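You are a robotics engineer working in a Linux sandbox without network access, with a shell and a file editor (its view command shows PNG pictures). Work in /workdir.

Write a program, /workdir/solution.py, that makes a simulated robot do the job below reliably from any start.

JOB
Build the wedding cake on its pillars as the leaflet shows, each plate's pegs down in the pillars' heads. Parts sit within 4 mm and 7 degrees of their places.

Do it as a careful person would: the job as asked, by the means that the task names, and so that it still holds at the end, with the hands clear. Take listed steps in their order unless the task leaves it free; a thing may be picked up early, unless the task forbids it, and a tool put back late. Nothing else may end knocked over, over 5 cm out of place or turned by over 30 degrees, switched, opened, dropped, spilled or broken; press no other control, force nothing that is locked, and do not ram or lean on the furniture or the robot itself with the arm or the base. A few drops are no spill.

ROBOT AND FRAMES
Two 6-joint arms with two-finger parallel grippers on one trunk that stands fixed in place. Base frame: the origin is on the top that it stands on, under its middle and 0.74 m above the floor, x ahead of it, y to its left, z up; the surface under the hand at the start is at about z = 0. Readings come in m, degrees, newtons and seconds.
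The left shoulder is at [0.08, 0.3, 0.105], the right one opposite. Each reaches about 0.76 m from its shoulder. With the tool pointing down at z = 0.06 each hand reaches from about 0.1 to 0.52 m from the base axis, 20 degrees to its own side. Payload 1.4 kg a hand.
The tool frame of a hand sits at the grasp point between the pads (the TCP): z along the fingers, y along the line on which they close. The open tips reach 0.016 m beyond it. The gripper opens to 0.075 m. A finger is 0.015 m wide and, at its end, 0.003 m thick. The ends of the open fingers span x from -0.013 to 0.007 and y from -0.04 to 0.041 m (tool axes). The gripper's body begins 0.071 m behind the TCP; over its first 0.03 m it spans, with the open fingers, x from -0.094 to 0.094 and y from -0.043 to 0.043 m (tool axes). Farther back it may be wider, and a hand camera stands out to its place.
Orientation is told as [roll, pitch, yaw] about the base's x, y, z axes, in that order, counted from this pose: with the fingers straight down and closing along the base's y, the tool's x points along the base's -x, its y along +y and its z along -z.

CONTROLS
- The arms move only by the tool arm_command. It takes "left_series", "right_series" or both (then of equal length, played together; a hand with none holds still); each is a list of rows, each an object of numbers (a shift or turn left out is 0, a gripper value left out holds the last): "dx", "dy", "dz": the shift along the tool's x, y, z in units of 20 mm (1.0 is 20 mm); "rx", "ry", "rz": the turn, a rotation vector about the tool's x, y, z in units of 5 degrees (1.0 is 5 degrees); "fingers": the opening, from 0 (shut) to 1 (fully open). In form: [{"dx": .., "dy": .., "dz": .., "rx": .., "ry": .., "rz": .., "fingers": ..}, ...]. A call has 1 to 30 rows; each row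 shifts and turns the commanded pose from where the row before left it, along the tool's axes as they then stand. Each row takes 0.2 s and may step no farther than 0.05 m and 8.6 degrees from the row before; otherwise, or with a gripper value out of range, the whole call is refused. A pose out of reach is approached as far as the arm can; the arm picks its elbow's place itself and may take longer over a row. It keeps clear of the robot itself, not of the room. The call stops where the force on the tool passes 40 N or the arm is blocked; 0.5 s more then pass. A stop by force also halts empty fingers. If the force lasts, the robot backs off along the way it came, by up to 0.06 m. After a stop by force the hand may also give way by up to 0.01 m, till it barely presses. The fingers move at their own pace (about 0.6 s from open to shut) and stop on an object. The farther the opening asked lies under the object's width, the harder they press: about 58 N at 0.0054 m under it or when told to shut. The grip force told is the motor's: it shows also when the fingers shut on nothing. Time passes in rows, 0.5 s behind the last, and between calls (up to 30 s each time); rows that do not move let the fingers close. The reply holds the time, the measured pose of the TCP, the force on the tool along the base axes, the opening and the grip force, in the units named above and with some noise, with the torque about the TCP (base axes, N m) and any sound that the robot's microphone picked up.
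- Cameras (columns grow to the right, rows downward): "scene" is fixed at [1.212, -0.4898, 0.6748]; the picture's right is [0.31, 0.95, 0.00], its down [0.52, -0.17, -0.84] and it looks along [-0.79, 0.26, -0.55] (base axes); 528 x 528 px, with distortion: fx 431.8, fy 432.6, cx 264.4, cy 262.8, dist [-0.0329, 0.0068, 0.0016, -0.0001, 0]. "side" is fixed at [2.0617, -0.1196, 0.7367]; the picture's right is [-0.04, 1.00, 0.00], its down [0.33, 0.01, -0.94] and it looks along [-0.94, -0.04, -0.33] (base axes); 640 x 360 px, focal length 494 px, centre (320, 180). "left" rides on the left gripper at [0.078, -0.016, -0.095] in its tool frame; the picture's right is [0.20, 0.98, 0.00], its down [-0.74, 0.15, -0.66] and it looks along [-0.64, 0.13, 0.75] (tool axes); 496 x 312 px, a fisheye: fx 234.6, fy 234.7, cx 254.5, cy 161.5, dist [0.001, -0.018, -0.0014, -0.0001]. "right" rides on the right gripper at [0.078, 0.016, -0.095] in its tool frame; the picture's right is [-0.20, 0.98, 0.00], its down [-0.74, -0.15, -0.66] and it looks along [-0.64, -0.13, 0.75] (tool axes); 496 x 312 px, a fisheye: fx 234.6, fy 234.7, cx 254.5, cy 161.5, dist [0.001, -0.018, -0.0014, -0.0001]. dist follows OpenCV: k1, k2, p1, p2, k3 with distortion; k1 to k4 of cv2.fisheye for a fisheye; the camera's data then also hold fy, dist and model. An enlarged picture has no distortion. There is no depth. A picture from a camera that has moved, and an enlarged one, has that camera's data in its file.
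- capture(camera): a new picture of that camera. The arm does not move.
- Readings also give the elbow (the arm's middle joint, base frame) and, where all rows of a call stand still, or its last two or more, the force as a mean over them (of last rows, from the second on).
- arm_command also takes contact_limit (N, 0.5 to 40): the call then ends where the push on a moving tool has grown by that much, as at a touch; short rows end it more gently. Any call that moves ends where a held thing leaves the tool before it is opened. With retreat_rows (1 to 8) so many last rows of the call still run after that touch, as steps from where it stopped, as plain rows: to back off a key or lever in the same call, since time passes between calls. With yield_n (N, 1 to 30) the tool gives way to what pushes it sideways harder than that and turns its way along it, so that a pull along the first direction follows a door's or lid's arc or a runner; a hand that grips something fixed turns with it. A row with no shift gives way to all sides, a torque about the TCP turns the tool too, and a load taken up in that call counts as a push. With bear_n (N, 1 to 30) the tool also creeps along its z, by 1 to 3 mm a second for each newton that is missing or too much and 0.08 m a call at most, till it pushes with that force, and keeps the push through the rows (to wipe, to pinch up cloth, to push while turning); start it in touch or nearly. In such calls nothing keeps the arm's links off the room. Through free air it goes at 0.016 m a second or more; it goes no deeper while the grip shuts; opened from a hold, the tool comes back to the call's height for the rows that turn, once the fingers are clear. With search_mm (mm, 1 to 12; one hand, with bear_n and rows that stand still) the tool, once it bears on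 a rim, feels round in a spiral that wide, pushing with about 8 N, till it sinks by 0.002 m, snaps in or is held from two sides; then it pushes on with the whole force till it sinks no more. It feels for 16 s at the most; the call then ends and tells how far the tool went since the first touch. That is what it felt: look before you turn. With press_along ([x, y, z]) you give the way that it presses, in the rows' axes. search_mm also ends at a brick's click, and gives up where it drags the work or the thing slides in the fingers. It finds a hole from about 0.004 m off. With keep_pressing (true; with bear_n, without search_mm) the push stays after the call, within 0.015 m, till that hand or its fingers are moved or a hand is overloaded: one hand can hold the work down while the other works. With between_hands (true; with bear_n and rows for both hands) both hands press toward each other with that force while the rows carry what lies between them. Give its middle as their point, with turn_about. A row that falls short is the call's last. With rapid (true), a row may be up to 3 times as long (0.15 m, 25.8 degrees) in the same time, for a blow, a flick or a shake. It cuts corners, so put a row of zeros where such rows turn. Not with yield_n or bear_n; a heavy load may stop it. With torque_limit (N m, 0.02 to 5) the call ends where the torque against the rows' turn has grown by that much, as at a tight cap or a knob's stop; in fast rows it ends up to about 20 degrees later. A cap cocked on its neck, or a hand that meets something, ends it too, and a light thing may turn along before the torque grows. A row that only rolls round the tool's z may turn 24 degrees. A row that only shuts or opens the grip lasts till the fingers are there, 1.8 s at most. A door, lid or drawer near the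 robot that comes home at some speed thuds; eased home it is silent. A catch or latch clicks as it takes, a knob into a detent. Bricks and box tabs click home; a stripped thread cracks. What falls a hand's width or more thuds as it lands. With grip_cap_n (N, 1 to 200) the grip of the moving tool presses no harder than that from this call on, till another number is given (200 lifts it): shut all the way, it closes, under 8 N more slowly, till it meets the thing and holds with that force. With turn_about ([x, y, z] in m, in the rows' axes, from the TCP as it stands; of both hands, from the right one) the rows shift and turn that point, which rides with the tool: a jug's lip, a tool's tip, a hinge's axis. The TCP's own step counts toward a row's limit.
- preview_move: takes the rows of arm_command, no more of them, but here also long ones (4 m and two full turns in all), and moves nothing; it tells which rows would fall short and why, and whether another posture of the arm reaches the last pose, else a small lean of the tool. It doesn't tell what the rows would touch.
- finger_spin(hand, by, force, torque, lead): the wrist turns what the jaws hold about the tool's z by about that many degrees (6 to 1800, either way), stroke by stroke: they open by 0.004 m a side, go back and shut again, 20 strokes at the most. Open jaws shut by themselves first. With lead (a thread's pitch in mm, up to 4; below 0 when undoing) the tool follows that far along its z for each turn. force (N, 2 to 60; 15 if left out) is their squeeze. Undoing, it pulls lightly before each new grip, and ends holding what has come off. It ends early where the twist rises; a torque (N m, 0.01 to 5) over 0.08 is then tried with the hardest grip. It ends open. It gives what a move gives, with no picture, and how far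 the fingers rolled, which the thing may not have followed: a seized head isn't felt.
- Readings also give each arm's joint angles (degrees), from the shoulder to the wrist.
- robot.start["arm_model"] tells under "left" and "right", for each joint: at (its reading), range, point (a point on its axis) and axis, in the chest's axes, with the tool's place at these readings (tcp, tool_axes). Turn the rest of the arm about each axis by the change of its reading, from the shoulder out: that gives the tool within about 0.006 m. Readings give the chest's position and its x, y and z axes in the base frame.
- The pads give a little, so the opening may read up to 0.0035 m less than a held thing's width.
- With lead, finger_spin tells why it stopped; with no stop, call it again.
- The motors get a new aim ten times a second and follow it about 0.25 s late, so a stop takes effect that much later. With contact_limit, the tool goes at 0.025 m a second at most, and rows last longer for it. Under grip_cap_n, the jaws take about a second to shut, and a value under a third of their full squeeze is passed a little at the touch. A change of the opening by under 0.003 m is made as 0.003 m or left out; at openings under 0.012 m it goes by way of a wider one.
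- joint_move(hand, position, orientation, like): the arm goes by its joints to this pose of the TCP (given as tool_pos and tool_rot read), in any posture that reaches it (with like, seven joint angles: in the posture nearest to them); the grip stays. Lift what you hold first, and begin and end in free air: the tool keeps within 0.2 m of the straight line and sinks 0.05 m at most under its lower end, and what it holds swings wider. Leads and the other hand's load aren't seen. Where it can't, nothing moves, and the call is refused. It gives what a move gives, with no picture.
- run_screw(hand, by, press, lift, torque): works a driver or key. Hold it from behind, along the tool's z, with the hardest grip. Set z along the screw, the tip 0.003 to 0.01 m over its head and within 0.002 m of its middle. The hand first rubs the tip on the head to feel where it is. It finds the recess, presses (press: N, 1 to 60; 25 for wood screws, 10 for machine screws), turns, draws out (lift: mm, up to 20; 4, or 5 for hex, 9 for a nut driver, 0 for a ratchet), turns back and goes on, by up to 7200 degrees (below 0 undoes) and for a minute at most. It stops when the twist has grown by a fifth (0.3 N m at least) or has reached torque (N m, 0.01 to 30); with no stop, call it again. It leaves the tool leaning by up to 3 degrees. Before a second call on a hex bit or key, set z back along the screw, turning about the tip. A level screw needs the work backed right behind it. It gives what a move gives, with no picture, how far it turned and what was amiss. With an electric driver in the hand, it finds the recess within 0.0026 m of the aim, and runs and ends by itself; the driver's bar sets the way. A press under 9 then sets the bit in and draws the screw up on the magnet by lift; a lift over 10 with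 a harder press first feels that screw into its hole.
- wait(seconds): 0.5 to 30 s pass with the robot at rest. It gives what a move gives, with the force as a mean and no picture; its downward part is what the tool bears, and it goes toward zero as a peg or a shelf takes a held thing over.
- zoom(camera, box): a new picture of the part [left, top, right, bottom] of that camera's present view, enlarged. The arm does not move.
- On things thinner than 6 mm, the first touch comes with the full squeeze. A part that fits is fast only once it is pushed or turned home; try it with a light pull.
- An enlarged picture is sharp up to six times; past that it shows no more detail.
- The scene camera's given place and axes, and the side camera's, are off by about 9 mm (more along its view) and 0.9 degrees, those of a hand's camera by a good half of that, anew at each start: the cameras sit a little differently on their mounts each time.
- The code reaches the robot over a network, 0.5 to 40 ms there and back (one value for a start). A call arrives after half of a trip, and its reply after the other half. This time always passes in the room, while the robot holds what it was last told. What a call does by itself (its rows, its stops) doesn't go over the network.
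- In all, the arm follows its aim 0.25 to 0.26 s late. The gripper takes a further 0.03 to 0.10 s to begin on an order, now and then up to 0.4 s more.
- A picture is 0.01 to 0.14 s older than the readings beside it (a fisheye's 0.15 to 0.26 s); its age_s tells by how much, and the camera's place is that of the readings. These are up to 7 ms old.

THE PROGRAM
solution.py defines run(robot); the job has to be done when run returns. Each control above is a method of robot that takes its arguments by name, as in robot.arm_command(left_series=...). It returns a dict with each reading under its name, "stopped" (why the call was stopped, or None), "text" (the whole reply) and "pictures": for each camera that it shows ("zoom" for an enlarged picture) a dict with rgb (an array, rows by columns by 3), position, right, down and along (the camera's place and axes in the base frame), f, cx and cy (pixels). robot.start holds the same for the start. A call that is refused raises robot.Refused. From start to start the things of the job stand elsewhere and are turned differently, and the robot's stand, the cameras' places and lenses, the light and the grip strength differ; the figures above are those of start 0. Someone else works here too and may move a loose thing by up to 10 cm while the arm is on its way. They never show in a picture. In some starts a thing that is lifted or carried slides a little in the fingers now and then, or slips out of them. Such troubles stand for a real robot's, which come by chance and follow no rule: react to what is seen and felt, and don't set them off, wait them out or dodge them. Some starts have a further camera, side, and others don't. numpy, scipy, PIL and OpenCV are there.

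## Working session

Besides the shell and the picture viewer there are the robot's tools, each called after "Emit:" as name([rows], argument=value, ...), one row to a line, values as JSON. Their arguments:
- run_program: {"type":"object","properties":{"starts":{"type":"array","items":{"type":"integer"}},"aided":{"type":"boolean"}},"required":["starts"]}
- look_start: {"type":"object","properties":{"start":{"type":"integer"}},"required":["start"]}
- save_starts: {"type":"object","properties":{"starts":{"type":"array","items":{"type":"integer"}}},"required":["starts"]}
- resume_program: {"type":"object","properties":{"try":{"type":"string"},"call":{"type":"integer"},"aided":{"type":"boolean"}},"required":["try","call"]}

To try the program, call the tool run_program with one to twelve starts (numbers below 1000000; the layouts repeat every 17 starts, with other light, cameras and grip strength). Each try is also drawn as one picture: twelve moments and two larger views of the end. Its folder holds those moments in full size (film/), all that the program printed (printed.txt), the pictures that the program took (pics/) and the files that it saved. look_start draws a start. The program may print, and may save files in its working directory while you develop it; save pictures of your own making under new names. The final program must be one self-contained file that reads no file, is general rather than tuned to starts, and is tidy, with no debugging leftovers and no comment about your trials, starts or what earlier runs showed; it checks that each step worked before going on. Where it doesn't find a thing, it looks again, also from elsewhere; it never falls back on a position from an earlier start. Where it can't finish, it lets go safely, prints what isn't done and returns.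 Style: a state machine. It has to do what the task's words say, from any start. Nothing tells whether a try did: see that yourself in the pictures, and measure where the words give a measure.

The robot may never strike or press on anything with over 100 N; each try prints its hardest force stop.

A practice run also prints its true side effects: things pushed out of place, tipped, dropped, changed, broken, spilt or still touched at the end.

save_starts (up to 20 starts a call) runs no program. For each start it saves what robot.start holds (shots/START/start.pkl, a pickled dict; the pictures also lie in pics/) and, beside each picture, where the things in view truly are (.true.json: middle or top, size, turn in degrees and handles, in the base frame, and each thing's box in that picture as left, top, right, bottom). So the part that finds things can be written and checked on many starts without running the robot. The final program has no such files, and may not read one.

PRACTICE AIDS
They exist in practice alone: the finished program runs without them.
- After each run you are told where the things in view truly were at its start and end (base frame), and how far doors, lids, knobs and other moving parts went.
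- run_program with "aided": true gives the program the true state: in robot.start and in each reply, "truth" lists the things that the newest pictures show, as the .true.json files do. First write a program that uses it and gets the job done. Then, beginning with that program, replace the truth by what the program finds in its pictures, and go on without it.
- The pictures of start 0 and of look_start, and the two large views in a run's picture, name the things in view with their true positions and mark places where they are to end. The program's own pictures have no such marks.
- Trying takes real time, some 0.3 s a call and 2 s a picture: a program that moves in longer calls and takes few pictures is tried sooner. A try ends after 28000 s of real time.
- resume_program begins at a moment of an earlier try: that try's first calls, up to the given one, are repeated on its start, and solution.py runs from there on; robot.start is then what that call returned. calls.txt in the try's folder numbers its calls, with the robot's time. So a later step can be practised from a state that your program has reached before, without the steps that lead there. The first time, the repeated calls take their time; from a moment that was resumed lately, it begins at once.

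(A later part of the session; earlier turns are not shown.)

```bash
cd /workdir && cat dev/devhooks.py dev/trace.py dev/e10.py dev/t15.py dev/fake.py
```

```text
# ---- dev hooks
import json as _json, pickle as _pickle, time as _time
from PIL import Image as _Image
np.set_printoptions(precision=4,suppress=True,linewidth=200)
_LOG=open('log.txt','w')
def log(*a): print(*a,file=_LOG); _LOG.flush()
def save(name,view,arm=None,truth=None):
    _Image.fromarray(view.image.astype(np.uint8)).save(name+'.png')
    d=dict(f=view.focal,cx=view.centre[0]+.5,cy=view.centre[1]+.5,pose=view.pose.tolist(),truth=truth)
    if arm: d.update(tool=arm.pose.tolist(),reading=arm.reading.tolist(),opening=arm.opening,errors=arm.calibration.errors.tolist())
    _json.dump(d,open(name+'.json','w'))
def overlay(view,items,scale=1):
    im=cv2.resize(view.image.astype(np.uint8),None,fx=scale,fy=scale,interpolation=cv2.INTER_CUBIC)
    for shape,pose in items:
        e=view.visible(shape,pose)
        if len(e.points):
            for u in view.trace(e,pose)[0]: cv2.circle(im,(int(((u[0]+.5)*scale-.5)*16),int(((u[1]+.5)*scale-.5)*16)),12,(255,0,0),-1,cv2.LINE_AA,4)
    return im
def fmt(T): return f'{np.round(origin(T)*1e3,1)} yaw {np.degrees(yaw_of(T)):.1f} lean {np.degrees(lean_of(T)):.2f}'
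def diff(A,B):
    return f'{np.round((origin(A)-origin(B))*1e3,1)} {np.round(np.degrees(Rotation.from_matrix(A[:3,:3]@B[:3,:3].T).as_rotvec()),2)}'
def show(arm,tag=''):
    r=arm.link.reply;s=arm.side; log(tag,s,'t',r['time'],'p',np.round(origin(arm.pose)*1e3,1),'read-cmd',diff(arm.reading,arm.command),'F',r[s+'_force'],'T',r[s+'_torque'],'w',r[s+'_grip_width'],r[s+'_finger_force'],r['stopped'] or '')

_N=[0];_ST=[''];_J=[None];_TR={}
def _tname(k): return k.name.replace(' tier',' cake tier').replace(' pillar',' cake pillar')
def _wrap(cls,name,after):
    f=getattr(cls,name)
    def g(*a,**k):
        r=f(*a,**k);after(r,*a,**k);return r
    setattr(cls,name,g)
def _pic(tag,view,shape,pose):
    _N[0]+=1;n=f'{_N[0]:03d}_{_ST[0]}_{tag}'.replace(' ','_');_Image.fromarray(overlay(view,[(shape,pose)])).save(n+'.jpg',quality=85)
    if KEEP: _pickle.dump((view.image.astype(np.uint8),view.focal,view.centre,view.pose,[(type(s).__name__,tuple(s)) for s in view.solids],pose),open(n+'.pkl','wb'))
    return n
KEEP=True
def _truth(thing,pose):
    c=[t for t in _J[0].eyes.link.reply.get('truth',[]) if t['name']==_tname(thing.kind)]
    if not c: return ''
    m=origin(pose@frame(thing.kind.middle));t=min(c,key=lambda t:norm(np.array(t['centre'])-m))
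    return f"TRUE {np.round((m-t['centre'])*1e3)} yaw {t['yaw']} tilt {t['tilt']}"
def _measured(r,w,thing,arm,*a,**k):
    v,F=r;n=_pic(thing.kind.name+'_'+(arm.side if arm else 'scene'),v,w.shape(thing),F.pose)
    log('  ',n,f's={F.support:.2f} n={F.count}',fmt(F.pose),'' if thing.root.local is None else 'd '+diff(F.pose,thing.pose),_truth(thing,F.pose),('inhand %s'%np.round(origin(inv(arm.pose)@F.pose)*1e3,1)) if arm and thing.carrier is arm else '')
_wrap(World,'measure',_measured);_wrap(World,'measure_held',_measured)
def _added(r,c,view,found,target=None):
    if target is None: log('    fingers',_pic('fingers',view,finger_edges(.075),found.pose),round(found.support,2),np.round(c.errors[:6]*1e3,1))
_wrap(Calibration,'add',_added)
_play=Arm.play
def _p(s,commands,opening=None,**o):
    try: _play(s,commands,opening,**o)
    finally:
        if VERBOSE or s.link.reply['stopped'] or 'sound' in s.link.reply['text'] or 'heard' in s.link.reply['text']: show(s,f'      play{len(commands)} {"" if opening is None else round(opening*1e3)}')
        if s.link.reply['stopped'] or 'thud' in s.link.reply['text']: log(s.link.reply['text'])
VERBOSE=True
Arm.play=_p
def _state(name):
    f=getattr(Job,name)
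    def g(s):
        _J[0]=s;_ST[0]=name;t0=_time.process_time();log('==',name,len(s.done),'t',s.eyes.link.reply['time'],'cpu',round(t0))
        try: return f(s)
        except Trouble as e:
            log('!! TROUBLE',name,e)
            for c in ('scene','left','right'):
                r=s.eyes.link.robot.capture(camera=c);_N[0]+=1;_Image.fromarray(r['pictures'][c]['rgb']).save(f'{_N[0]:03d}_TROUBLE_{c}.jpg');_watch(r)
            raise
    setattr(Job,name,g)
for _s in State:
    if _s is not State.END: _state(_s.name.lower())
_wrap(Pilot,'route',lambda r,p,*a:log('    route',p.arm.side,len(r),np.degrees(r[-1]).round()))
_wrap(Job,'clear_way',lambda r,J:log('    PLAN',r.name,round(J.plan.cost,1),'slope',np.degrees(np.arcsin(-J.plan.tool[2,2])).round(),'head',np.degrees(np.arctan2(J.plan.tool[1,2],J.plan.tool[0,2])).round(),'up',J.plan.tool[2,1].round(1),J.plan[-2:] if r is State.PINCH else (J.plan.thing.kind.name,J.plan.distance)))
_SEEN={}
def _watch(r):
    T=r.get('truth') or []
    for t in T:
        k=t['name'];c=np.array(t['centre'])
        if 'pillar' in k and 'block' not in k: continue
        if k in _SEEN and norm(c-_SEEN[k][0])>.004 and not any(_tname(x.kind)==k and x.carrier in _J[0].arms for x in _J[0].world.things): log('   ## truth moved',k,_SEEN[k],'->',c,t['yaw'],'tilt',t['tilt'],'t',r.get('time'))
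        _SEEN[k]=(c,t['yaw'])
_wrap(Link,'call',lambda r,*a,**k:_watch(r))
_wrap(World,'unmoved',lambda r,w,t,v:r or log('   not unmoved',t.kind.name))

VERBOSE=True;KEEP=False
def _geo(J,arm,tier,pose,tag,span=6*MM):
    arm.rest();v,F=J.world.measure(tier,arm,span,LOOSE,pose);loc=inv(F.pose)@arm.pose;up=np.sign(arm.pose[2,1]);o=arm.opening
    if o<.008: o=.006
    U=apply(loc,np.array([[x,up*o/2,.016] for x in (-.006,0,.007)]));Lw=apply(loc,np.array([[x,-up*o/2,.016] for x in (-.006,0,.007)]))
    r=f'{tag} s{F.support:.2f} d_up {(tier.kind.plate-norm(U[:,:2]).min())*1e3:.1f} z_up {U[1,2]*1e3:.1f} d_lo {(tier.kind.plate-norm(Lw[:,:2]).min())*1e3:.1f} z_lo {Lw[1,2]*1e3:.1f} rel {np.degrees(np.arcsin(-loc[2,2])):.1f} w {arm.opening*1e3:.1f} F {arm.link.reply["right_finger_force"]}'
    log('GEO',r);return F.pose
def run(robot):
    global SKEWS
    J=Job(robot);J.begin();J.survey();J.calibrate();J.calibrated.append(0);J.survey();arm=J.arms[0];J.done=[0]*4
    while J.clear_way() is State.NUDGE: J.nudge();J.survey()
    for ti,v,sk in [(1,'hard',0),(1,'hard',25),(1,'cap10',25),(1,'hard',45),(1,'cap10',0),(1,'cap25',45),(2,'hard',0),(2,'hard',30),(2,'cap10',30)]:
        tier=J.thing=J.world.tiers[ti];SKEWS=np.radians([sk]);J.pilot=J.pilots[0]
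        for sl in (25,30,35,40):
            plan=plan_pinch(J.pilot,tier,sl*DEG)
            if np.isfinite(plan.cost): break
        else: log('GEO none');continue
        log('GEO ----',tier.kind.name,v,'skew',sk,'slope',sl)
        try:
            arm.rest(3,opening=.04);tool=J.come_down(tier,plan.tool,22*MM,pinch_opening(sl*DEG));arm.slide(backed(tool,-3*MM));h=heading_of(tool)
            P0=_geo(J,arm,tier,tier.pose,'  open ');T0=arm.pose
            if v=='hard': arm.rest(3,opening=0,grip_cap_n=200)
            else: arm.rest(6,opening=0,grip_cap_n=float(v[3:]))
            full=2*tier.kind.plate*np.sin(sl*DEG)-.011
            arm.shift(frame(full*.8*Z+.24*full*h)@tool,4*MM);arm.rest(3,opening=0,grip_cap_n=200)
            end=frame((full+.012)*Z+.3*full*h)@tool;arm.approach([end])
            E=origin(P0)-tier.kind.plate*unit((origin(P0)-origin(T0))*[1,1,0])+.014*Z
            guess=frame(origin(arm.pose)+3*MM*arm.pose[:3,2])@frame(rotation=rot(np.cross(Z,h)*(sl+1)*DEG))@frame(-E)@P0
            P=_geo(J,arm,tier,guess,'  held ',15*MM);arm.rest(15);P=_geo(J,arm,tier,P,'  later',2*MM)
            pts=np.concatenate([s.moved(P).rims() for s in tier.kind.body+tier.kind.feet])
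            arm.shift(frame(-pts[:,2].min()*Z-.012*h)@arm.pose,4*MM);arm.relax()
            arm.rest(3,opening=pinch_opening(sl*DEG));t=backed(tool,.012);arm.approach([raised(t,.003)]);arm.shift(raised(backed(t,.025),.004));arm.shift(raised(backed(t,.025),.09))
        except Trouble as e:
            log('GEO TROUBLE',e)
            J.recover()
        J.missed=tier;J.survey()
        if origin(tier.pose)[:2].sum()>.39: log('GEO near edge');break
from fake import *
import time
QUICK=os.environ.get('Q')
def setq(L,arm,q):
    T=arm.kinematics.forward(q);L.reply={**L.reply,arm.side+'_tool_pos':origin(T),arm.side+'_tool_rot':Rotation.from_matrix((T@turn(Y,-np.pi))[:3,:3]).as_euler('xyz',degrees=True)};arm.command=arm.reading
def world(n,seed=None):
    R=Fake(n);L=Link(R);arms=[Arm(L,s) for s in('right','left')];W=World(Eyes(L,arms));t=truth(n)
    for th in W.things[:6]: W.stand(th,tpose(t[TN(th.kind.name)][0]))
    if seed is not None:
        rng=np.random.default_rng(seed);th=W.things[1+rng.integers(5)];P=th.pose
        while 1:
            th.put(frame(rng.uniform(.04,.1)*radial(np.array(rng.uniform(0,7))))@P@turn(Z,rng.uniform(-.3,.3)))
            b=th.solids()[-1];pts=b.rims() if b.round else apply(b.pose,(grid([-1,-.5,0,.5,1],[-1,0,1],[-1,1]).T*b.half))
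            if clearance(pts,0,W.solids(W.group(th))+[World.MAST,post(.07,0,1,np.array([.06,-.3,0]))])>.005 and (pts[:,0]+pts[:,1]).max()<.49: break
        print('moved',th.kind.name,diff(th.pose,P))
    for a in arms: setq(L,a,Pilot.PARKED)
    return L,arms,W,[Pilot(W,*arms),Pilot(W,*arms[::-1])]
def steps(W):
    b,m,t=W.tiers
    return [Step(POSY,b,BOTTOM.sockets[3])]+[Step(TALL,b,s) for s in BOTTOM.sockets[:3]]+[Step(MIDDLE,b,(BOTTOM.height+TALL.height-MIDDLE.under)*Z)]+[Step(SHORT,m,s) for s in MIDDLE.sockets]+[Step(TOP,m,(MIDDLE.height+SHORT.height-TOP.under)*Z),Step(HEART,t,TOP.sockets[0])]
def hd(T): return np.degrees(np.arctan2(T[1,2],T[0,2])).round()
def sim(n,seed=None):
    L,arms,W,P=world(n,seed);t0=time.time();o=[]
    def go(p,T,w=.03):
        q=p.arm.calibration.joints(T) if T.shape==(4,4) else T;r=p.route(q,w);setq(L,p.arm,q);return len(r)
    SS=steps(W)
    for st in SS+SS[-1:]:
      try:
        if isinstance(st.kind,Tier):
            th=[x for x in W.tiers if x.kind is st.kind][0];J=Job.__new__(Job);J.pilots=P;J.world=W;J.steps=[st];J.done=[];J.nudges=0
            while J.clear_way() is State.NUDGE:
                nd=J.plan;J.nudges+=1;go(P[0],raised(backed(nd.tool,.025),.09),.056);nd.thing.put(frame(nd.distance*heading_of(nd.tool))@nd.thing.pose);setq(L,arms[0],Pilot.PARKED);o.append(f'NUDGE {nd.thing.kind.name[:3]} {nd.cost:.1f} {nd.distance} h{hd(nd.tool)}')
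            pl=J.plan
            _,T,ah,ri=pl;G=inv(th.pose)@T
            q=arms[0].calibration.joints(T);gap=clearance(*arms[0].calibration.spheres(q),P[0].obstacles()+[World.TABLE])
            k=[go(P[0],raised(backed(T,.022),.09))]
            E=lifting(T,ah,ri,[1])[0];setq(L,arms[0],arms[0].calibration.joints(E));th.carrier=arms[0];th.local=inv(level_grip(st.kind,np.arctan2(G[1,2],G[0,2]),np.sign(G[2,1])*np.sign(pointing(0,1.5,1.5)[2,1])*np.pi/2))
            H,G2=plan_handover(P[0],P[1],st,th);k+=[go(P[0],H@inv(th.local)),go(P[1],H@G2@frame(-.05*Z))];setq(L,arms[1],arms[1].calibration.joints(H@G2));setq(L,arms[0],arms[0].calibration.joints(arms[0].pose@frame(-.05*Z)));hr=hd(arms[0].pose);th.put(H,arms[1]);k+=[go(P[0],Pilot.PARKED)]
            c,S=best_seat(P[1],st,th,G2);k+=[go(P[1],raised(st.carrier.pose@S@G2,.05))];th.carrier,th.local=st.carrier,S;G2=inv(frame(st.seat))@S@G2;th.local=frame(st.seat);setq(L,arms[1],arms[1].calibration.joints(th.pose@G2@frame(-.05*Z)));k+=[go(P[1],Pilot.PARKED)]
            o.append(f'| {st.kind.name[:3]} e{np.degrees(np.arcsin(-T[2,2])):.0f}/{pl.cost:.1f} gap{gap*1e3:.0f} seat {c:.1f} k{np.degrees(yaw_of(S)):.0f}')
        elif QUICK: th=[x for x in W.parts if x.kind is st.kind and (isinstance(x.carrier.kind,Block) or x.kind is HEART)][0];th.carrier,th.local=st.carrier,frame(st.seat)
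        else:
            pk=plan_pick(P,st,[x for x in W.parts if x.kind is st.kind and (isinstance(x.carrier.kind,Block) or x.kind is HEART)]);p=pk.pilot;th=pk.thing;k=[go(p,raised(th.pose@pk.grip,.07))]
            th.carrier,th.local=p.arm,inv(pk.grip);c,S=best_seat(p,st,th,pk.grip);k+=[go(p,raised(st.carrier.pose@S@pk.grip,.062))];th.carrier,th.local=st.carrier,S;k+=[go(p,Pilot.PARKED)]
            o.append(f'{st.kind.name[0]}:{p.arm.side[0]}{180-np.degrees(lean_of(pk.grip)):.0f}/{pk.cost:.0f}'+(f' yaw{np.degrees(yaw_of(S)):.0f}' if st.kind is HEART else ''))
      except Trouble as e: o.append(f'FAIL {st.kind.name} {e}');break
    print(n,f'{time.time()-t0:.0f}s',*o,flush=True)
if __name__=='__main__':
    for a in sys.argv[1:]: sim(*map(int,a.split(':')))
from lib import *
class Fake:
    Refused=KeyError
    def __init__(s,n): s.start=start(n);s.n=n;s.zooms=0
    def zoom(s,camera,box):
        L=s.start['pictures'][camera];l,t,r,b=box;s.zooms+=1
        K=np.array([[L['f'],0,L['cx']-.5],[0,L.get('fy',L['f']),L['cy']-.5],[0,0,1]]);D=np.array(L.get('dist',np.zeros(5)))
        c=np.array([((l+r)/2-L['cx'])/L['f'],((t+b)/2-L['cy'])/L['f'],1]);c/=norm(c)
        x=unit(np.cross(Y,c));R=np.array([x,np.cross(c,x),c]);f=L['f']*528/max(r-l,b-t)/c[2]
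        mx,my=cv2.initUndistortRectifyMap(K,D,R,np.array([[f,0,263.5],[0,f,263.5],[0,0,1]]),(528,528),cv2.CV_32FC1)
        A=R@np.array([L['right'],L['down'],L['along']])
        return {**s.start,'pictures':{'zoom':dict(rgb=cv2.remap(L['rgb'],mx,my,cv2.INTER_CUBIC,borderMode=cv2.BORDER_REPLICATE),position=L['position'],right=A[0],down=A[1],along=A[2],f=f,cx=264,cy=264)}}
TN=lambda n:n.replace(' tier',' cake tier').replace(' pillar',' cake pillar')
def tpose(t): return standing(np.array(t['centre'])*[1,1,0],np.radians(t['yaw']))
```

```bash
cd /workdir/runs && for s in 3 5 12; do echo "=== $s"; ls 016_start$s | grep -i troub | head -6; grep -n -B8 -A3 "GEO TROUBLE" 016_start$s/log.txt | cut -c1-260 | head -40; done
```

```text
=== 3
498-right_finger_force: 0.0
499-right_joint angles: [-17.3, 20.2, 0.0, 134.9, -31.5, 99.1, 95.6]
500-right_elbow: [0.1661, -0.3329, 0.3531]
501-right joints allow a turn about the tool's z of: [20.0, -220.0]
502-chest position: [0.0, 0.0, 0.1051]
503-chest axes: [[1.0, 0.0, 0.0], [0.0, 1.0, 0.0], [0.0, 0.0, 1.0]]
504-stops so far: 1, the hardest at 40 N
505-stopped in row 6 (right hand): the force on the tool passed its limit at 40 N (the readings are from after the stop); the commanded pose is now the measured one
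506:GEO TROUBLE the right arm stopped: stopped in row 6 (right hand): the force on the tool passed its limit at 40 N (the readings are from after the stop); the commanded pose is now the measured one
507-== recover 4 t 511.6 cpu 108
508-      play3 20 right t 512.8 p [ 505.4 -423.8   22.1] read-cmd [-0.1  0.   0.1] [0. 0. 0.] F [-0.2, 0.2, 1.3] T [-0.02, -0.02, -0.05] w 0.0197 0.1 
509-      play3  right t 513.9 p [ 484.4 -412.8   22.5] read-cmd [ 1.  -0.6  0.5] [-0.03 -0.23  0.1 ] F [4.5, -2.3, -2.1] T [-0.02, 0.11, 0.01] w 0.0196 0.0 
--
556-right_finger_force: 0.1
557-right_joint angles: [-13.9, 18.4, 0.0, 136.6, -29.3, 111.6, 104.8]
558-right_elbow: [0.1611, -0.325, 0.355]
559-right joints allow a turn about the tool's z of: [10.0, -230.0]
560-chest position: [0.0, 0.0, 0.1051]
561-chest axes: [[1.0, 0.0, 0.0], [0.0, 1.0, 0.0], [0.0, 0.0, 1.0]]
562-stops so far: 2, the hardest at 40 N
563-stopped in row 4 (right hand): the force on the tool passed its limit at 40 N (the readings are from after the stop); the commanded pose is now the measured one
564:GEO TROUBLE the right arm stopped: stopped in row 4 (right hand): the force on the tool passed its limit at 40 N (the readings are from after the stop); the commanded pose is now the measured one
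565-== recover 4 t 545.5 cpu 111
566-      play3 20 right t 546.6 p [ 493.9 -431.3   22.4] read-cmd [ 0.   0.  -0.1] [0. 0. 0.] F [2.8, 0.3, -1.1] T [-0.01, -0.01, -0.04] w 0.0196 0.1 
567-      play3  right t 547.8 p [ 475.  -415.1   22.7] read-cmd [0.4 0.2 0.2] [0.03 0.08 0.09] F [5.5, -1.4, -2.3] T [0.04, 0.11, -0.03] w 0.0196 0.1 
--
611-right_finger_force: 0.2
612-right_joint angles: [-13.7, 17.8, 0.0, 137.1, -28.7, 111.9, 104.9]
613-right_elbow: [0.1581, -0.324, 0.3561]
614-right joints allow a turn about the tool's z of: [10.0, -230.0]
615-chest position: [0.0, 0.0, 0.1051]
616-chest axes: [[1.0, 0.0, 0.0], [0.0, 1.0, 0.0], [0.0, 0.0, 1.0]]
617-stops so far: 3, the hardest at 40 N
618-stopped in row 3 (right hand): the force on the tool passed its limit at 40 N (the readings are from after the stop); the commanded pose is now the measured one
619:GEO TROUBLE the right arm stopped: stopped in row 3 (right hand): the force on the tool passed its limit at 40 N (the readings are from after the stop); the commanded pose is now the measured one
620-== recover 4 t 577.5 cpu 114
621-      play3 20 right t 578.7 p [ 490.9 -429.8   22.3] read-cmd [ 0.   0.1 -0.1] [0. 0. 0.] F [0.4, -0.3, 1.6] T [-0.02, 0.08, 0.0] w 0.0196 0.1 
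622-      play3  right t 579.8 p [ 472.6 -414.8   22.4] read-cmd [ 0.8 -1.  -0. ] [-0.09 -0.21  0.1 ] F [3.0, -1.7, -0.5] T [0.03, 0.1, 0.02] w 0.0196 0.0 
=== 5
89-right_finger_force: 0.1
90-right_joint angles: [-3.6, 24.9, 0.0, 127.7, -28.9, 95.5, 96.1]
91-right_elbow: [0.1911, -0.3079, 0.344]
92-right joints allow a turn about the tool's z of: [20.0, -220.0]
93-chest position: [0.0002, 0.0001, 0.1049]
94-chest axes: [[1.0, 0.0, 0.0], [0.0, 1.0, 0.0], [0.0, 0.0, 1.0]]
95-stops so far: 1, the hardest at 40 N
96-stopped in row 6 (right hand): the force on the tool passed its limit at 40 N (the readings are from after the stop); the commanded pose is now the measured one
97:GEO TROUBLE the right arm stopped: stopped in row 6 (right hand): the force on the tool passed its limit at 40 N (the readings are from after the stop); the commanded pose is now the measured one
98-== recover 4 t 123.8 cpu 67
99-      play3 20 right t 125.0 p [ 543.4 -295.4   20.3] read-cmd [-0.1 -0.1 -0.2] [-0.   0.  -0.1] F [-0.5, 0.4, 1.7] T [0.03, -0.04, 0.07] w 0.0201 0.0 
100-      play3  right t 126.1 p [ 519.7 -290.7   20.6] read-cmd [ 0.7 -0.4  0.2] [-0.08 -0.31 -0.01] F [4.0, -0.6, -0.5] T [0.0, 0.11, 0.0] w 0.0198 0.1 
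--
200-      play1  right t 221.6 p [ 600.9 -405.2   19.3] read-cmd [ 2.8 -3.1  4.7] [ 0.22 -1.56 -0.17] F [3.1, -6.5, 2.7] T [-0.03, 0.03, 0.05] w 0.0186 0.1 
201-   036_survey_middle_tier_right s=0.92 n=256 [ 630.8 -322.2   -0.1] yaw 137.8 lean 0.37 d [ 0.1  4.1 -0.6] [-0.06  0.1   0.46] TRUE [-21.  10.  -1.] yaw 138.0 tilt 0 
202-GEO   open  s0.92 d_up 17.3 z_up 19.4 d_lo 9.2 z_lo 3.0 rel 28.4 w 18.6 F 0.1
203-      play6 0 right t 224.2 p [ 601.3 -402.5   19.9] read-cmd [ 3.2 -0.4  5.3] [ 0.36 -1.27  0.23] F [-3.4, 0.5, 1.5] T [0.05, -0.2, -0.07] w 0.0129 13.3 
204-   ## truth moved middle cake tier (array([ 0.653, -0.329,  0.034]), 137.0) -> [ 0.665 -0.318  0.054] 136.0 tilt 24 t 228.0
205-      play16  right t 228.0 p [ 609.9 -393.9   72.5] read-cmd [ 1.   0.4 -1. ] [-0.35 -0.04  0.34] F [-7.3, 4.4, -2.0] T [0.03, -0.14, 0.06] w 0.0065 6.0 
206-   ## truth moved middle cake tier (array([ 0.665, -0.318,  0.054]), 136.0) -> [ 0.667 -0.316  0.058] 136.0 tilt 27 t 229.2
207-      play3 0 right t 229.2 p [ 612.1 -392.3   78.9] read-cmd [3.1 2.  5.4] [ 0.84 -1.39  0.41] F [6.9, -3.6, 1.5] T [0.3, -0.31, -0.12] w 0.0049 51.0 
208:GEO TROUBLE a pose is out of the right arm's reach
209-== recover 4 t 229.2 cpu 81
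210-   ## truth moved middle cake tier (array([ 0.667, -0.316,  0.058]), 136.0) -> [ 0.662 -0.315  0.053] 141.0 tilt 23 t 231.3
211-      play3 18 right t 231.3 p [ 613.  -392.    79.2] read-cmd [3.9 2.3 5.7] [ 0.83 -1.82  0.61] F [-4.3, 2.0, -1.0] T [0.04, -0.04, -0.01] w 0.019 0.4 
--
318-right_finger_force: 0.0
319-right_joint angles: [-5.2, 23.2, 0.0, 124.3, -18.8, 90.8, 92.9]
320-right_elbow: [0.184, -0.3109, 0.348]
321-right joints allow a turn about the tool's z of: [20.0, -210.0]
322-chest position: [0.0002, 0.0001, 0.1049]
323-chest axes: [[1.0, 0.0, 0.0], [0.0, 1.0, 0.0], [0.0, 0.0, 1.0]]
324-stops so far: 2, the hardest at 40 N
325-stopped in row 6 (right hand): the force on the tool passed its limit at 40 N (the readings are from after the stop); the commanded pose is now the measured one
326:GEO TROUBLE the right arm stopped: stopped in row 6 (right hand): the force on the tool passed its limit at 40 N (the readings are from after the stop); the commanded pose is now the measured one
327-== recover 4 t 317.0 cpu 89
328-      play3 21 right t 318.1 p [ 537.  -293.9   21.1] read-cmd [0. 0. 0.] [-0.1   0.01 -0.  ] F [-0.7, 0.0, 0.6] T [0.02, 0.11, 0.01] w 0.0217 0.1 
329-      play3  right t 319.3 p [ 514.5 -291.3   21.5] read-cmd [ 2.3 -0.7  0.4] [-0.05 -0.31 -0.11] F [3.9, -2.1, 0.0] T [-0.01, 0.07, 0.03] w 0.0217 0.1 
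--
431-right_finger_force: 0.0
=== 12
414-   ## truth moved middle cake tier (array([ 0.557, -0.286,  0.056]), 123.0) -> [ 0.55  -0.288  0.05 ] 125.0 tilt 21 t 452.4
415-      play3 17 right t 452.4 p [ 588.2 -375.3   73. ] read-cmd [ 1.4 -1.8 -1.9] [-0.95 -0.26  0.47] F [-0.6, 0.7, -0.7] T [0.09, 0.0, 0.04] w 0.0176 0.1 
416-   ## truth moved middle cake tier (array([ 0.55 , -0.288,  0.05 ]), 125.0) -> [ 0.549 -0.302  0.034] 118.0 tilt 0 t 454.4
417-      play7  right t 454.4 p [ 576.7 -389.8   25.1] read-cmd [ 0.7 -0.6 -0.1] [-0.66  0.27  0.68] F [4.9, -2.0, -0.5] T [-0.05, 0.06, -0.03] w 0.0176 0.1 
418-      play1  right t 455.1 p [ 577.5 -391.4   22.7] read-cmd [ 0.7 -0.2 -1. ] [-0.39  0.37  0.33] F [4.8, -3.9, -0.3] T [-0.09, 0.07, -0.01] w 0.0176 0.1 
419-      play1  right t 455.9 p [ 578.7 -392.4   24.7] read-cmd [ 1.7 -0.6  0.3] [-0.08 -0.17  0.54] F [8.2, -4.3, -1.7] T [-0.02, 0.07, -0.06] w 0.0176 0.0 
420-      play1  right t 456.6 p [ 577.1 -391.5   23.3] read-cmd [ 1.  -0.  -0.1] [ 0.32 -0.1   0.62] F [5.2, -4.2, -1.0] T [-0.03, 0.04, 0.02] w 0.0176 0.0 
421-      play3  right t 457.8 p [ 565.3 -413.6   26.2] read-cmd [ 1.5 -0.2  1.6] [ 0.14 -0.13  0.5 ] F [-8.9, 7.5, 0.5] T [0.02, -0.01, 0.01] w 0.0176 0.0 
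422:GEO TROUBLE a pose is out of the right arm's reach
423-== recover 4 t 457.8 cpu 103
424-      play3 17 right t 458.9 p [ 565.5 -413.8   26.5] read-cmd [ 1.7 -0.4  1.9] [ 0.09 -0.22  0.5 ] F [-4.2, 3.4, 0.5] T [0.01, 0.0, 0.0] w 0.0176 0.0 
425-      play3  right t 460.3 p [ 551.9 -435.3   25.1] read-cmd [ 1.  -0.4  0.4] [ 0.25 -0.23  0.2 ] F [7.9, -7.3, -1.9] T [0.05, 0.0, -0.06] w 0.0176 0.1 
--
526-right_finger_force: 0.1
527-right_joint angles: [18.1, -8.6, 0.0, 165.4, -21.9, 133.0, -57.0]
528-right_elbow: [0.0419, -0.306, 0.3661]
529-right joints allow a turn about the tool's z of: [150.0, -50.0]
530-chest position: [0.0001, 0.0001, 0.1052]
531-chest axes: [[1.0, 0.0, 0.0003], [0.0, 1.0, -0.0003], [-0.0003, 0.0003, 1.0]]
532-stops so far: 1, the hardest at 48 N
533-stopped in row 3 (right hand): the force on the tool passed its limit at 48 N (the readings are from after the stop); the commanded pose is now the measured one
534:GEO TROUBLE the right arm stopped: stopped in row 3 (right hand): the force on the tool passed its limit at 48 N (the readings are from after the stop); the commanded pose is now the measured one
535-== recover 4 t 537.2 cpu 109
536-   ## truth moved top cake tier (array([ 0.371, -0.417,  0.031]), 133.0) -> [ 0.375 -0.424  0.031] 130.0 tilt 0 t 539.2
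537-      play3 20 right t 539.2 p [ 362.  -368.2   23.1] read-cmd [16.2 -5.3  3.6] [-3.67  1.55 -0.66] F [1.3, 0.5, -1.6] T [-0.04, -0.1, -0.07] w 0.0194 0.1 
--
579-right_finger_force: 0.3
580-right_joint angles: [16.0, -12.7, 0.0, 167.7, -23.6, 130.1, -57.6]
581-right_elbow: [0.023, -0.31, 0.3629]
582-right joints allow a turn about the tool's z of: [150.0, -50.0]
583-chest position: [0.0001, 0.0001, 0.1052]
584-chest axes: [[1.0, 0.0, 0.0], [0.0, 1.0, 0.0], [0.0, 0.0, 1.0]]
585-stops so far: 2, the hardest at 48 N
586-stopped in row 3 (right hand): the force on the tool passed its limit at 40 N (the readings are from after the stop); the commanded pose is now the measured one
587:GEO TROUBLE the right arm stopped: stopped in row 3 (right hand): the force on the tool passed its limit at 40 N (the readings are from after the stop); the commanded pose is now the measured one
588-== recover 4 t 567.2 cpu 112
589-      play3 20 right t 568.4 p [ 343.1 -366.8   22.6] read-cmd [ 0.   0.1 -0.2] [0.06 0.08 0.  ] F [0.8, 0.3, -0.4] T [0.0, -0.07, 0.01] w 0.0194 0.0 
590-      play3  right t 569.5 p [ 321.9 -353.2   21.9] read-cmd [-0.1  0.3 -1. ] [-0.16  0.48 -0.01] F [3.8, -0.1, -1.8] T [0.04, -0.01, 0.08] w 0.0194 0.0 
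```

View /workdir/start0/pics/000_scene.png

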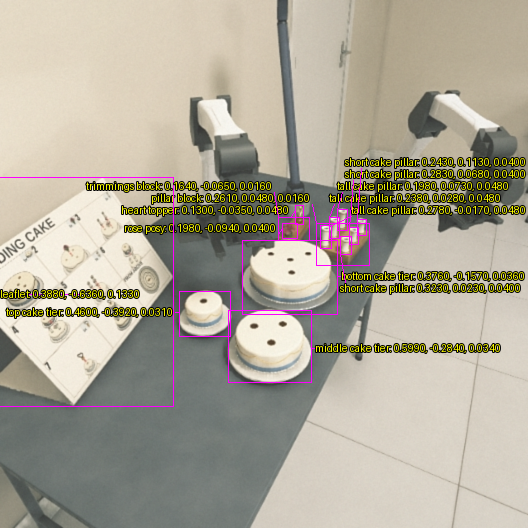

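```bash
cd /workdir/runs && for s in 3 5 12; do echo "=== $s"; grep -v -E "^(left|right|chest|time|stops|stopped|right joints|left joints)" 016_start$s/log.txt | grep -B12 "GEO TROUBLE the right" | cut -c1-230 | head -28; done
```

```text
=== 3
      play1  right t 502.3 p [ 491.2 -415.8   52.1] read-cmd [1.7 0.  0.6] [-0.22  0.07 -0.12] F [-5.2, 1.2, 2.3] T [0.03, 0.0, -0.04] w 0.0197 0.1 
      play1  right t 503.1 p [ 491.2 -416.4   51.5] read-cmd [ 1.7 -0.1  0.2] [-0.42  0.14 -0.14] F [-0.5, 0.9, 1.1] T [0.04, -0.01, 0.02] w 0.0197 0.1 
      play1  right t 503.8 p [ 491.2 -416.2   50.7] read-cmd [ 1.7  0.1 -0.6] [-0.38  0.23 -0.04] F [0.5, 0.2, 1.7] T [0.02, 0.02, -0.01] w 0.0197 0.1 
   064_survey_top_tier_right s=0.90 n=199 [ 562.4 -455.3    2. ] yaw -168.3 lean 0.47 d [-0.1 -1.  -0.2] [-0.03  0.07 -0.09] TRUE [-14.   1.   2.] yaw 132.0 tilt 0 
      play3  right t 505.2 p [ 490.8 -418.1   29.3] read-cmd [ 1.3 -0.7 -0.9] [-0.51  0.34 -0.18] F [0.4, 1.0, 1.6] T [0.03, 0.06, 0.0] w 0.0197 0.0 
      play1  right t 505.9 p [ 491.3 -418.4   30. ] read-cmd [ 1.5 -1.7 -0.6] [-0.61  0.42 -0.27] F [-1.5, 1.6, -0.9] T [0.01, -0.08, -0.02] w 0.0197 0.0 
      play1  right t 506.8 p [ 490.9 -416.4   24. ] read-cmd [ 1.3 -0.8 -0.2] [-0.4   0.12  0.1 ] F [1.3, -1.0, -1.8] T [0.0, -0.03, 0.01] w 0.0197 0.1 
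      play1  right t 507.5 p [ 491.5 -417.2   24.4] read-cmd [ 1.7 -0.7  0.5] [-0.39 -0.13 -0.14] F [-2.3, 0.5, 0.2] T [-0.02, -0.03, 0.04] w 0.0197 0.0 
      play1  right t 508.3 p [ 490.6 -418.    23.3] read-cmd [ 1.2 -1.3  0. ] [-0.24  0.03 -0.23] F [-1.0, 0.5, -1.0] T [-0.01, -0.03, -0.02] w 0.0197 0.0 
      play1  right t 509.0 p [ 490.7 -418.    23.3] read-cmd [ 0.8 -1.8 -0.3] [-0.11  0.08 -0.33] F [-0.4, 0.2, -1.0] T [0.01, -0.01, -0.02] w 0.0197 0.1 
      play2  right t 510.0 p [ 492.4 -417.9   21.5] read-cmd [ 2.5 -1.8  3.9] [-0.35 -0.59 -0.22] F [-1.1, -0.4, 4.5] T [0.05, 0.1, -0.02] w 0.0196 0.1 
      play6  right t 511.6 p [ 505.5 -423.8   22. ] read-cmd [0. 0. 0.] [0. 0. 0.] F [-3.2, 0.7, 3.2] T [0.03, 0.09, -0.01] w 0.0196 0.0 stopped in row 6 (right hand): the force on the tool passed its limit at 40 N (the readings a
GEO TROUBLE the right arm stopped: stopped in row 6 (right hand): the force on the tool passed its limit at 40 N (the readings are from after the stop); the commanded pose is now the measured one
--
      play1  right t 536.9 p [ 488.6 -427.7   52.5] read-cmd [-0.2 -0.3 -1.7] [0.03 0.49 0.16] F [-1.2, 0.5, -0.6] T [-0.01, -0.01, -0.03] w 0.0197 0.1 
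      play1  right t 537.6 p [ 488.1 -426.9   52.1] read-cmd [-0.1 -0.1 -1.6] [0.14 0.56 0.22] F [5.5, 0.0, -1.3] T [-0.02, 0.01, 0.02] w 0.0197 0.1 
      play1  right t 538.3 p [ 488.1 -426.9   51.9] read-cmd [-0.1 -0.1 -1.8] [0.14 0.56 0.22] F [2.8, -1.6, -1.7] T [-0.02, -0.03, 0.03] w 0.0197 0.1 
   067_survey_top_tier_right s=0.95 n=216 [ 562.8 -455.     2.6] yaw -168.1 lean 0.38 d [-0.2 -0.2  0.3] [0.04 0.02 0.44] TRUE [-14.   1.   3.] yaw 132.0 tilt 0 
      play3  right t 539.7 p [ 488.6 -426.4   31.4] read-cmd [ 0.6  0.9 -0.7] [0.25 0.63 0.36] F [-0.5, -0.5, 2.4] T [0.0, 0.06, -0.01] w 0.0197 0.0 
      play1  right t 540.4 p [ 487.4 -427.8   30.1] read-cmd [ 0.1  0.3 -1. ] [0.36 0.39 0.07] F [1.3, -0.4, 2.3] T [-0.03, 0.08, 0.03] w 0.0197 0.0 
      play1  right t 541.2 p [ 487.1 -426.8   24.4] read-cmd [-0.5  0.8 -0.8] [ 0.21  0.29 -0.09] F [-0.1, 0.0, 0.3] T [-0.06, -0.04, 0.0] w 0.0197 0.0 
      play1  right t 541.9 p [ 487.5 -427.9   24.1] read-cmd [-0.7  0.1 -0.9] [ 0.11  0.22 -0.3 ] F [-3.9, 0.7, 1.7] T [0.04, -0.03, -0.04] w 0.0197 0.1 
      play1  right t 542.7 p [ 487.1 -427.4   23.8] read-cmd [-1.2 -0.  -1.4] [ 0.07  0.23 -0.18] F [1.3, -0.4, 0.6] T [0.02, 0.0, -0.01] w 0.0197 0.0 
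      play1  right t 543.4 p [ 487.1 -427.4   23.8] read-cmd [-1.8 -0.2 -1.9] [ 0.01  0.21 -0.15] F [1.5, 0.2, 0.6] T [-0.01, -0.01, 0.01] w 0.0197 0.1 
      play2  right t 544.3 p [ 489.  -428.2   21.4] read-cmd [ 0.  -0.9  1.8] [-0.22 -0.38 -0.15] F [-0.8, 1.0, 4.0] T [0.02, 0.14, -0.05] w 0.0196 0.0 
      play6  right t 545.5 p [ 493.9 -431.3   22.5] read-cmd [0. 0. 0.] [0. 0. 0.] F [1.9, -0.4, -0.6] T [-0.03, 0.08, -0.05] w 0.0196 0.1 stopped in row 4 (right hand): the force on the tool passed its limit at 40 N (the readings
GEO TROUBLE the right arm stopped: stopped in row 4 (right hand): the force on the tool passed its limit at 40 N (the readings are from after the stop); the commanded pose is now the measured one
--
=== 5
      play1  right t 113.3 p [ 530.1 -294.7  109.7] read-cmd [-0.  -0.6 -0.8] [-0.19 -0.16  0.18] F [0.8, -0.1, -1.1] T [-0.04, 0.0, 0.01] w 0.0201 0.1 
      play1  right t 114.0 p [ 530.3 -293.6  109.9] read-cmd [-0.1 -0.1 -0.5] [-0.14  0.13  0.13] F [-3.2, 0.5, -1.0] T [0.0, -0.03, -0.02] w 0.0201 0.2 
      play1  right t 114.8 p [ 530.3 -293.5  110. ] read-cmd [-0.1 -0.  -0.4] [-0.14  0.12  0.23] F [-2.0, 0.3, -0.5] T [0.02, -0.04, 0.0] w 0.0201 0.0 
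   019_clear_way_middle_tier_right s=0.94 n=342 [ 635.5 -315.8    0.4] yaw 141.9 lean 0.08 d [-1.2  0.8  0.4] [-0.07 -0.02 -0.04] TRUE [-20.   8.  -0.] yaw 142.0 tilt 0 
      play8  right t 117.2 p [ 529.7 -293.6   51.8] read-cmd [ 0.3 -0.6  1.3] [-0.12  0.05  0.26] F [1.0, 1.1, 2.2] T [0.02, 0.07, 0.01] w 0.0201 0.1 
      play1  right t 118.0 p [ 529.4 -293.1   49.6] read-cmd [ 0.5 -0.4  0.7] [-0.08  0.1   0.28] F [0.9, 0.5, 1.2] T [0.01, 0.06, 0.01] w 0.0201 0.1 
      play1  right t 118.8 p [ 529.3 -293.1   49.6] read-cmd [ 0.4 -0.4  0.7] [-0.08  0.1   0.28] F [-0.6, 0.2, 1.0] T [0.04, 0.04, -0.01] w 0.0201 0.1 
   020_clear_way_middle_tier_right s=0.84 n=329 [ 635.4 -315.3    0.1] yaw 142.0 lean 0.10 d [-0.1  0.5 -0.3] [-0.03  0.02  0.11] TRUE [-20.   9.  -0.] yaw 142.0 tilt 0 
      play3  right t 120.3 p [ 528.9 -293.1   27.8] read-cmd [ 0.2 -0.8  0.7] [-0.07  0.02  0.31] F [-1.0, -0.6, 3.9] T [0.0, 0.12, -0.01] w 0.0201 0.0 
      play1  right t 121.1 p [ 528.8 -292.4   21.9] read-cmd [-0.1 -0.5  0.8] [-0.03  0.03  0.43] F [-0.7, -0.7, 1.5] T [0.0, 0.05, 0.01] w 0.0201 0.1 
      play3  right t 122.3 p [ 530.4 -293.    19.1] read-cmd [ 1.4 -1.1  4. ] [-0.02 -0.89  0.41] F [-9.3, 0.1, 11.2] T [-0.06, 0.18, -0.11] w 0.0198 0.1 
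      play6  right t 123.8 p [ 543.5 -295.3   20.5] read-cmd [0. 0. 0.] [0. 0. 0.] F [-0.2, 0.0, 0.9] T [0.0, 0.0, -0.02] w 0.0201 0.1 stopped in row 6 (right hand): the force on the tool passed its limit at 40 N (the readings are
GEO TROUBLE the right arm stopped: stopped in row 6 (right hand): the force on the tool passed its limit at 40 N (the readings are from after the stop); the commanded pose is now the measured one
--
   044_survey_middle_tier_right s=0.95 n=369 [ 627.4 -308.2    0.6] yaw 132.6 lean 0.07 d [-1.1 -0.9  0.6] [-0.07 -0.03 -0.15] TRUE [-20.   7.   0.] yaw 133.0 tilt 0 
      play8  right t 308.1 p [ 519.1 -292.3   52. ] read-cmd [1.4 0.4 0.3] [-0.1   0.13  0.02] F [0.0, 0.7, 2.2] T [-0.05, 0.04, 0.02] w 0.0217 0.1 
      play1  right t 308.9 p [ 518.8 -293.1   51.3] read-cmd [0.9 0.3 0.2] [-0.07  0.1  -0.05] F [-0.2, 0.0, 1.8] T [-0.02, 0.06, -0.01] w 0.0217 0.0 
      play1  right t 309.6 p [ 518.7 -293.1   51.2] read-cmd [0.8 0.3 0.1] [-0.07  0.1  -0.05] F [-0.6, 0.0, 1.6] T [0.0, 0.01, -0.01] w 0.0217 0.0 
   045_survey_middle_tier_right s=0.86 n=333 [ 627.3 -307.7    0.2] yaw 132.7 lean 0.07 d [-0.   0.5 -0.4] [0.   0.01 0.05] TRUE [-20.   7.  -0.] yaw 133.0 tilt 0 
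      play3  right t 311.1 p [ 519.6 -292.6   28.3] read-cmd [ 1.   0.2 -0.5] [-0.01  0.25 -0.  ] F [0.4, 0.5, 2.0] T [0.02, 0.09, 0.02] w 0.0217 0.0 
      play1  right t 311.8 p [ 519.5 -292.5   28.3] read-cmd [ 1.2  0.3 -1. ] [0.03 0.35 0.03] F [-0.1, -0.3, 0.8] T [0.0, 0.01, 0.02] w 0.0217 0.0 
      play1  right t 312.6 p [ 519.  -293.2   23.3] read-cmd [ 0.9 -0.3 -0.5] [0.09 0.5  0.08] F [0.4, -0.2, 2.0] T [0.04, 0.09, -0.02] w 0.0217 0.1 
      play1  right t 313.3 p [ 519.2 -292.    21.8] read-cmd [ 0.8  0.3 -1.6] [0.14 0.7  0.12] F [-1.6, 0.3, 1.4] T [0.02, 0.03, 0.0] w 0.0217 0.1 
      play1  right t 314.1 p [ 519.7 -292.8   22.7] read-cmd [ 1.2  0.1 -1.7] [ 0.05  0.59 -0.15] F [2.8, -0.6, -0.5] T [-0.01, 0.04, 0.01] w 0.0217 0.0 
      play3  right t 315.2 p [ 521.  -292.5   20.8] read-cmd [2.4 0.4 2.4] [ 0.04 -0.22 -0.07] F [0.8, -0.9, 3.1] T [0.0, 0.11, 0.06] w 0.0217 0.1 
      play6  right t 317.0 p [ 537.  -293.9   21.1] read-cmd [0. 0. 0.] [0. 0. 0.] F [-0.8, 0.1, 1.1] T [0.01, 0.06, 0.02] w 0.0217 0.0 stopped in row 6 (right hand): the force on the tool passed its limit at 40 N (the readings ar
GEO TROUBLE the right arm stopped: stopped in row 6 (right hand): the force on the tool passed its limit at 40 N (the readings are from after the stop); the commanded pose is now the measured one
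--
=== 12
   065_survey_top_tier_right s=0.90 n=261 [ 382.7 -419.5   -0.2] yaw 132.3 lean 0.10 d [-1.9 -3.  -0.2] [-0.1  -0.01 -0.18] TRUE [12. -2. -0.] yaw 133.0 tilt 0 
      play8  right t 529.0 p [ 331.9 -356.9   50.2] read-cmd [ 0.2 -2.6  0.6] [0.03 0.13 0.42] F [-0.6, -1.4, 1.7] T [0.03, -0.02, 0.05] w 0.0194 0.0 
      play1  right t 529.8 p [ 332.8 -357.    48.8] read-cmd [-0.1 -3.  -0.1] [ 0.19 -0.13  0.32] F [0.2, 0.1, 1.7] T [0.02, 0.04, 0.03] w 0.0194 0.0 
      play1  right t 530.5 p [ 333.6 -356.3   48.9] read-cmd [ 0.4 -2.5 -0.7] [-0.07  0.04  0.3 ] F [-1.5, -2.5, 0.8] T [0.03, 0.0, 0.04] w 0.0194 0.1 
      play1  right t 531.3 p [ 333.7 -356.1   49.3] read-cmd [ 0.9 -1.9 -0.9] [-0.21  0.12  0.25] F [-0.1, -0.8, -1.4] T [0.03, 0.02, 0.07] w 0.0194 0.1 
      play1  right t 532.1 p [ 333.4 -356.9   50.1] read-cmd [ 0.6 -2.8 -0.1] [-0.27  0.03  0.15] F [3.3, 3.5, -1.3] T [0.03, -0.15, -0.05] w 0.0194 0.0 
   066_survey_top_tier_right s=0.91 n=236 [ 382.2 -419.5    1.4] yaw 132.3 lean 0.13 d [-0.6 -0.   1.6] [ 0.02 -0.1   0.01] TRUE [11. -2.  1.] yaw 133.0 tilt 0 
      play3  right t 533.5 p [ 333.  -357.3   29.3] read-cmd [ 0.9 -3.6  0.1] [-0.28 -0.1   0.26] F [3.4, 2.4, -1.8] T [-0.09, -0.06, -0.05] w 0.0194 0.1 
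      play1  right t 534.3 p [ 332.6 -355.9   28.9] read-cmd [ 1.  -2.8 -0.1] [-0.06 -0.22  0.45] F [0.8, -0.3, 0.8] T [0.01, 0.0, 0.0] w 0.0194 0.1 
      play1  right t 535.1 p [ 332.1 -356.8   23.1] read-cmd [ 0.5 -2.9 -0.1] [-0.18 -0.16  0.47] F [-2.9, -0.1, 1.3] T [0.01, 0.01, 0.06] w 0.0194 0.1 
      play3  right t 536.2 p [ 333.5 -358.    21.2] read-cmd [ 1.6 -4.1  4.1] [-0.93 -1.1  -0.07] F [-5.5, 3.7, 7.2] T [0.08, 0.11, 0.07] w 0.0191 0.1 
      play6  right t 537.2 p [ 345.4 -362.8   19.2] read-cmd [0. 0. 0.] [0. 0. 0.] F [-3.0, -3.7, 0.9] T [0.63, 0.34, 0.34] w 0.0189 0.1 stopped in row 3 (right hand): the force on the tool passed its limit at 48 N (the readings a
GEO TROUBLE the right arm stopped: stopped in row 3 (right hand): the force on the tool passed its limit at 48 N (the readings are from after the stop); the commanded pose is now the measured one
--
      play1  right t 557.3 p [ 338.  -360.5  109.5] read-cmd [18.9  0.5  1.9] [-3.48  2.2  -0.19] F [0.7, 0.8, -0.6] T [-0.04, -0.04, -0.01] w 0.0194 0.0 
      play1  right t 558.0 p [ 338.  -360.6  109.5] read-cmd [18.9  0.5  1.9] [-3.57  2.26 -0.19] F [0.1, 0.8, -0.2] T [-0.02, -0.01, 0.01] w 0.0194 0.0 
   068_survey_top_tier_right s=0.94 n=255 [ 386.  -426.     0.2] yaw 129.2 lean 0.10 d [-2.  -2.9  0.2] [-0.1  -0.   -0.28] TRUE [11. -2.  0.] yaw 130.0 tilt 0 
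      play8  right t 560.5 p [ 335.2 -362.4   50. ] read-cmd [15.3 -2.5  2.2] [-3.32  1.76 -0.14] F [-0.8, -0.8, 3.2] T [0.02, 0.1, 0.04] w 0.0194 0.0 
      play1  right t 561.2 p [ 336.4 -363.2   49.6] read-cmd [15.4 -2.6  2. ] [-3.42  2.07 -0.18] F [-1.1, -0.2, 0.7] T [0.03, 0.05, -0.02] w 0.0194 0.1 
      play1  right t 562.0 p [ 336.3 -363.2   49.7] read-cmd [15.3 -2.6  2.1] [-3.42  2.07 -0.18] F [-2.2, -0.4, 0.8] T [-0.05, -0.04, -0.01] w 0.0194 0.1 
   069_survey_top_tier_right s=0.90 n=242 [ 385.  -426.4    0.5] yaw 129.1 lean 0.16 d [-1.  -0.4  0.3] [-0.06 -0.03 -0.12] TRUE [10. -2.  0.] yaw 130.0 tilt 0 
      play3  right t 563.4 p [ 335.8 -363.5   29. ] read-cmd [15.  -3.9  2.9] [-3.46  2.23 -0.2 ] F [-0.8, 1.0, 3.3] T [-0.05, 0.08, -0.01] w 0.0194 0.0 
      play1  right t 564.1 p [ 335.6 -363.5   27.5] read-cmd [15.1 -3.9  2.2] [-3.53  1.9  -0.25] F [-1.6, -1.1, 3.5] T [-0.02, 0.07, 0.0] w 0.0194 0.0 
      play1  right t 564.9 p [ 335.2 -363.6   22.6] read-cmd [14.8 -4.3  2.7] [-3.59  2.2  -0.27] F [-0.6, 0.1, 4.2] T [-0.05, 0.11, -0.02] w 0.0194 0.1 
      play3  right t 566.1 p [ 337.  -364.5   21.2] read-cmd [16.  -5.6  7.2] [-4.24  0.86 -1.08] F [-7.5, 5.6, 9.6] T [0.12, 0.2, 0.01] w 0.0191 0.0 
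      play6  right t 567.2 p [ 343.1 -366.9   22.8] read-cmd [0. 0. 0.] [0. 0. 0.] F [-0.7, 1.3, 1.2] T [0.01, -0.06, -0.04] w 0.0194 0.3 stopped in row 3 (right hand): the force on the tool passed its limit at 40 N (the readings 
GEO TROUBLE the right arm stopped: stopped in row 3 (right hand): the force on the tool passed its limit at 40 N (the readings are from after the stop); the commanded pose is now the measured one
```

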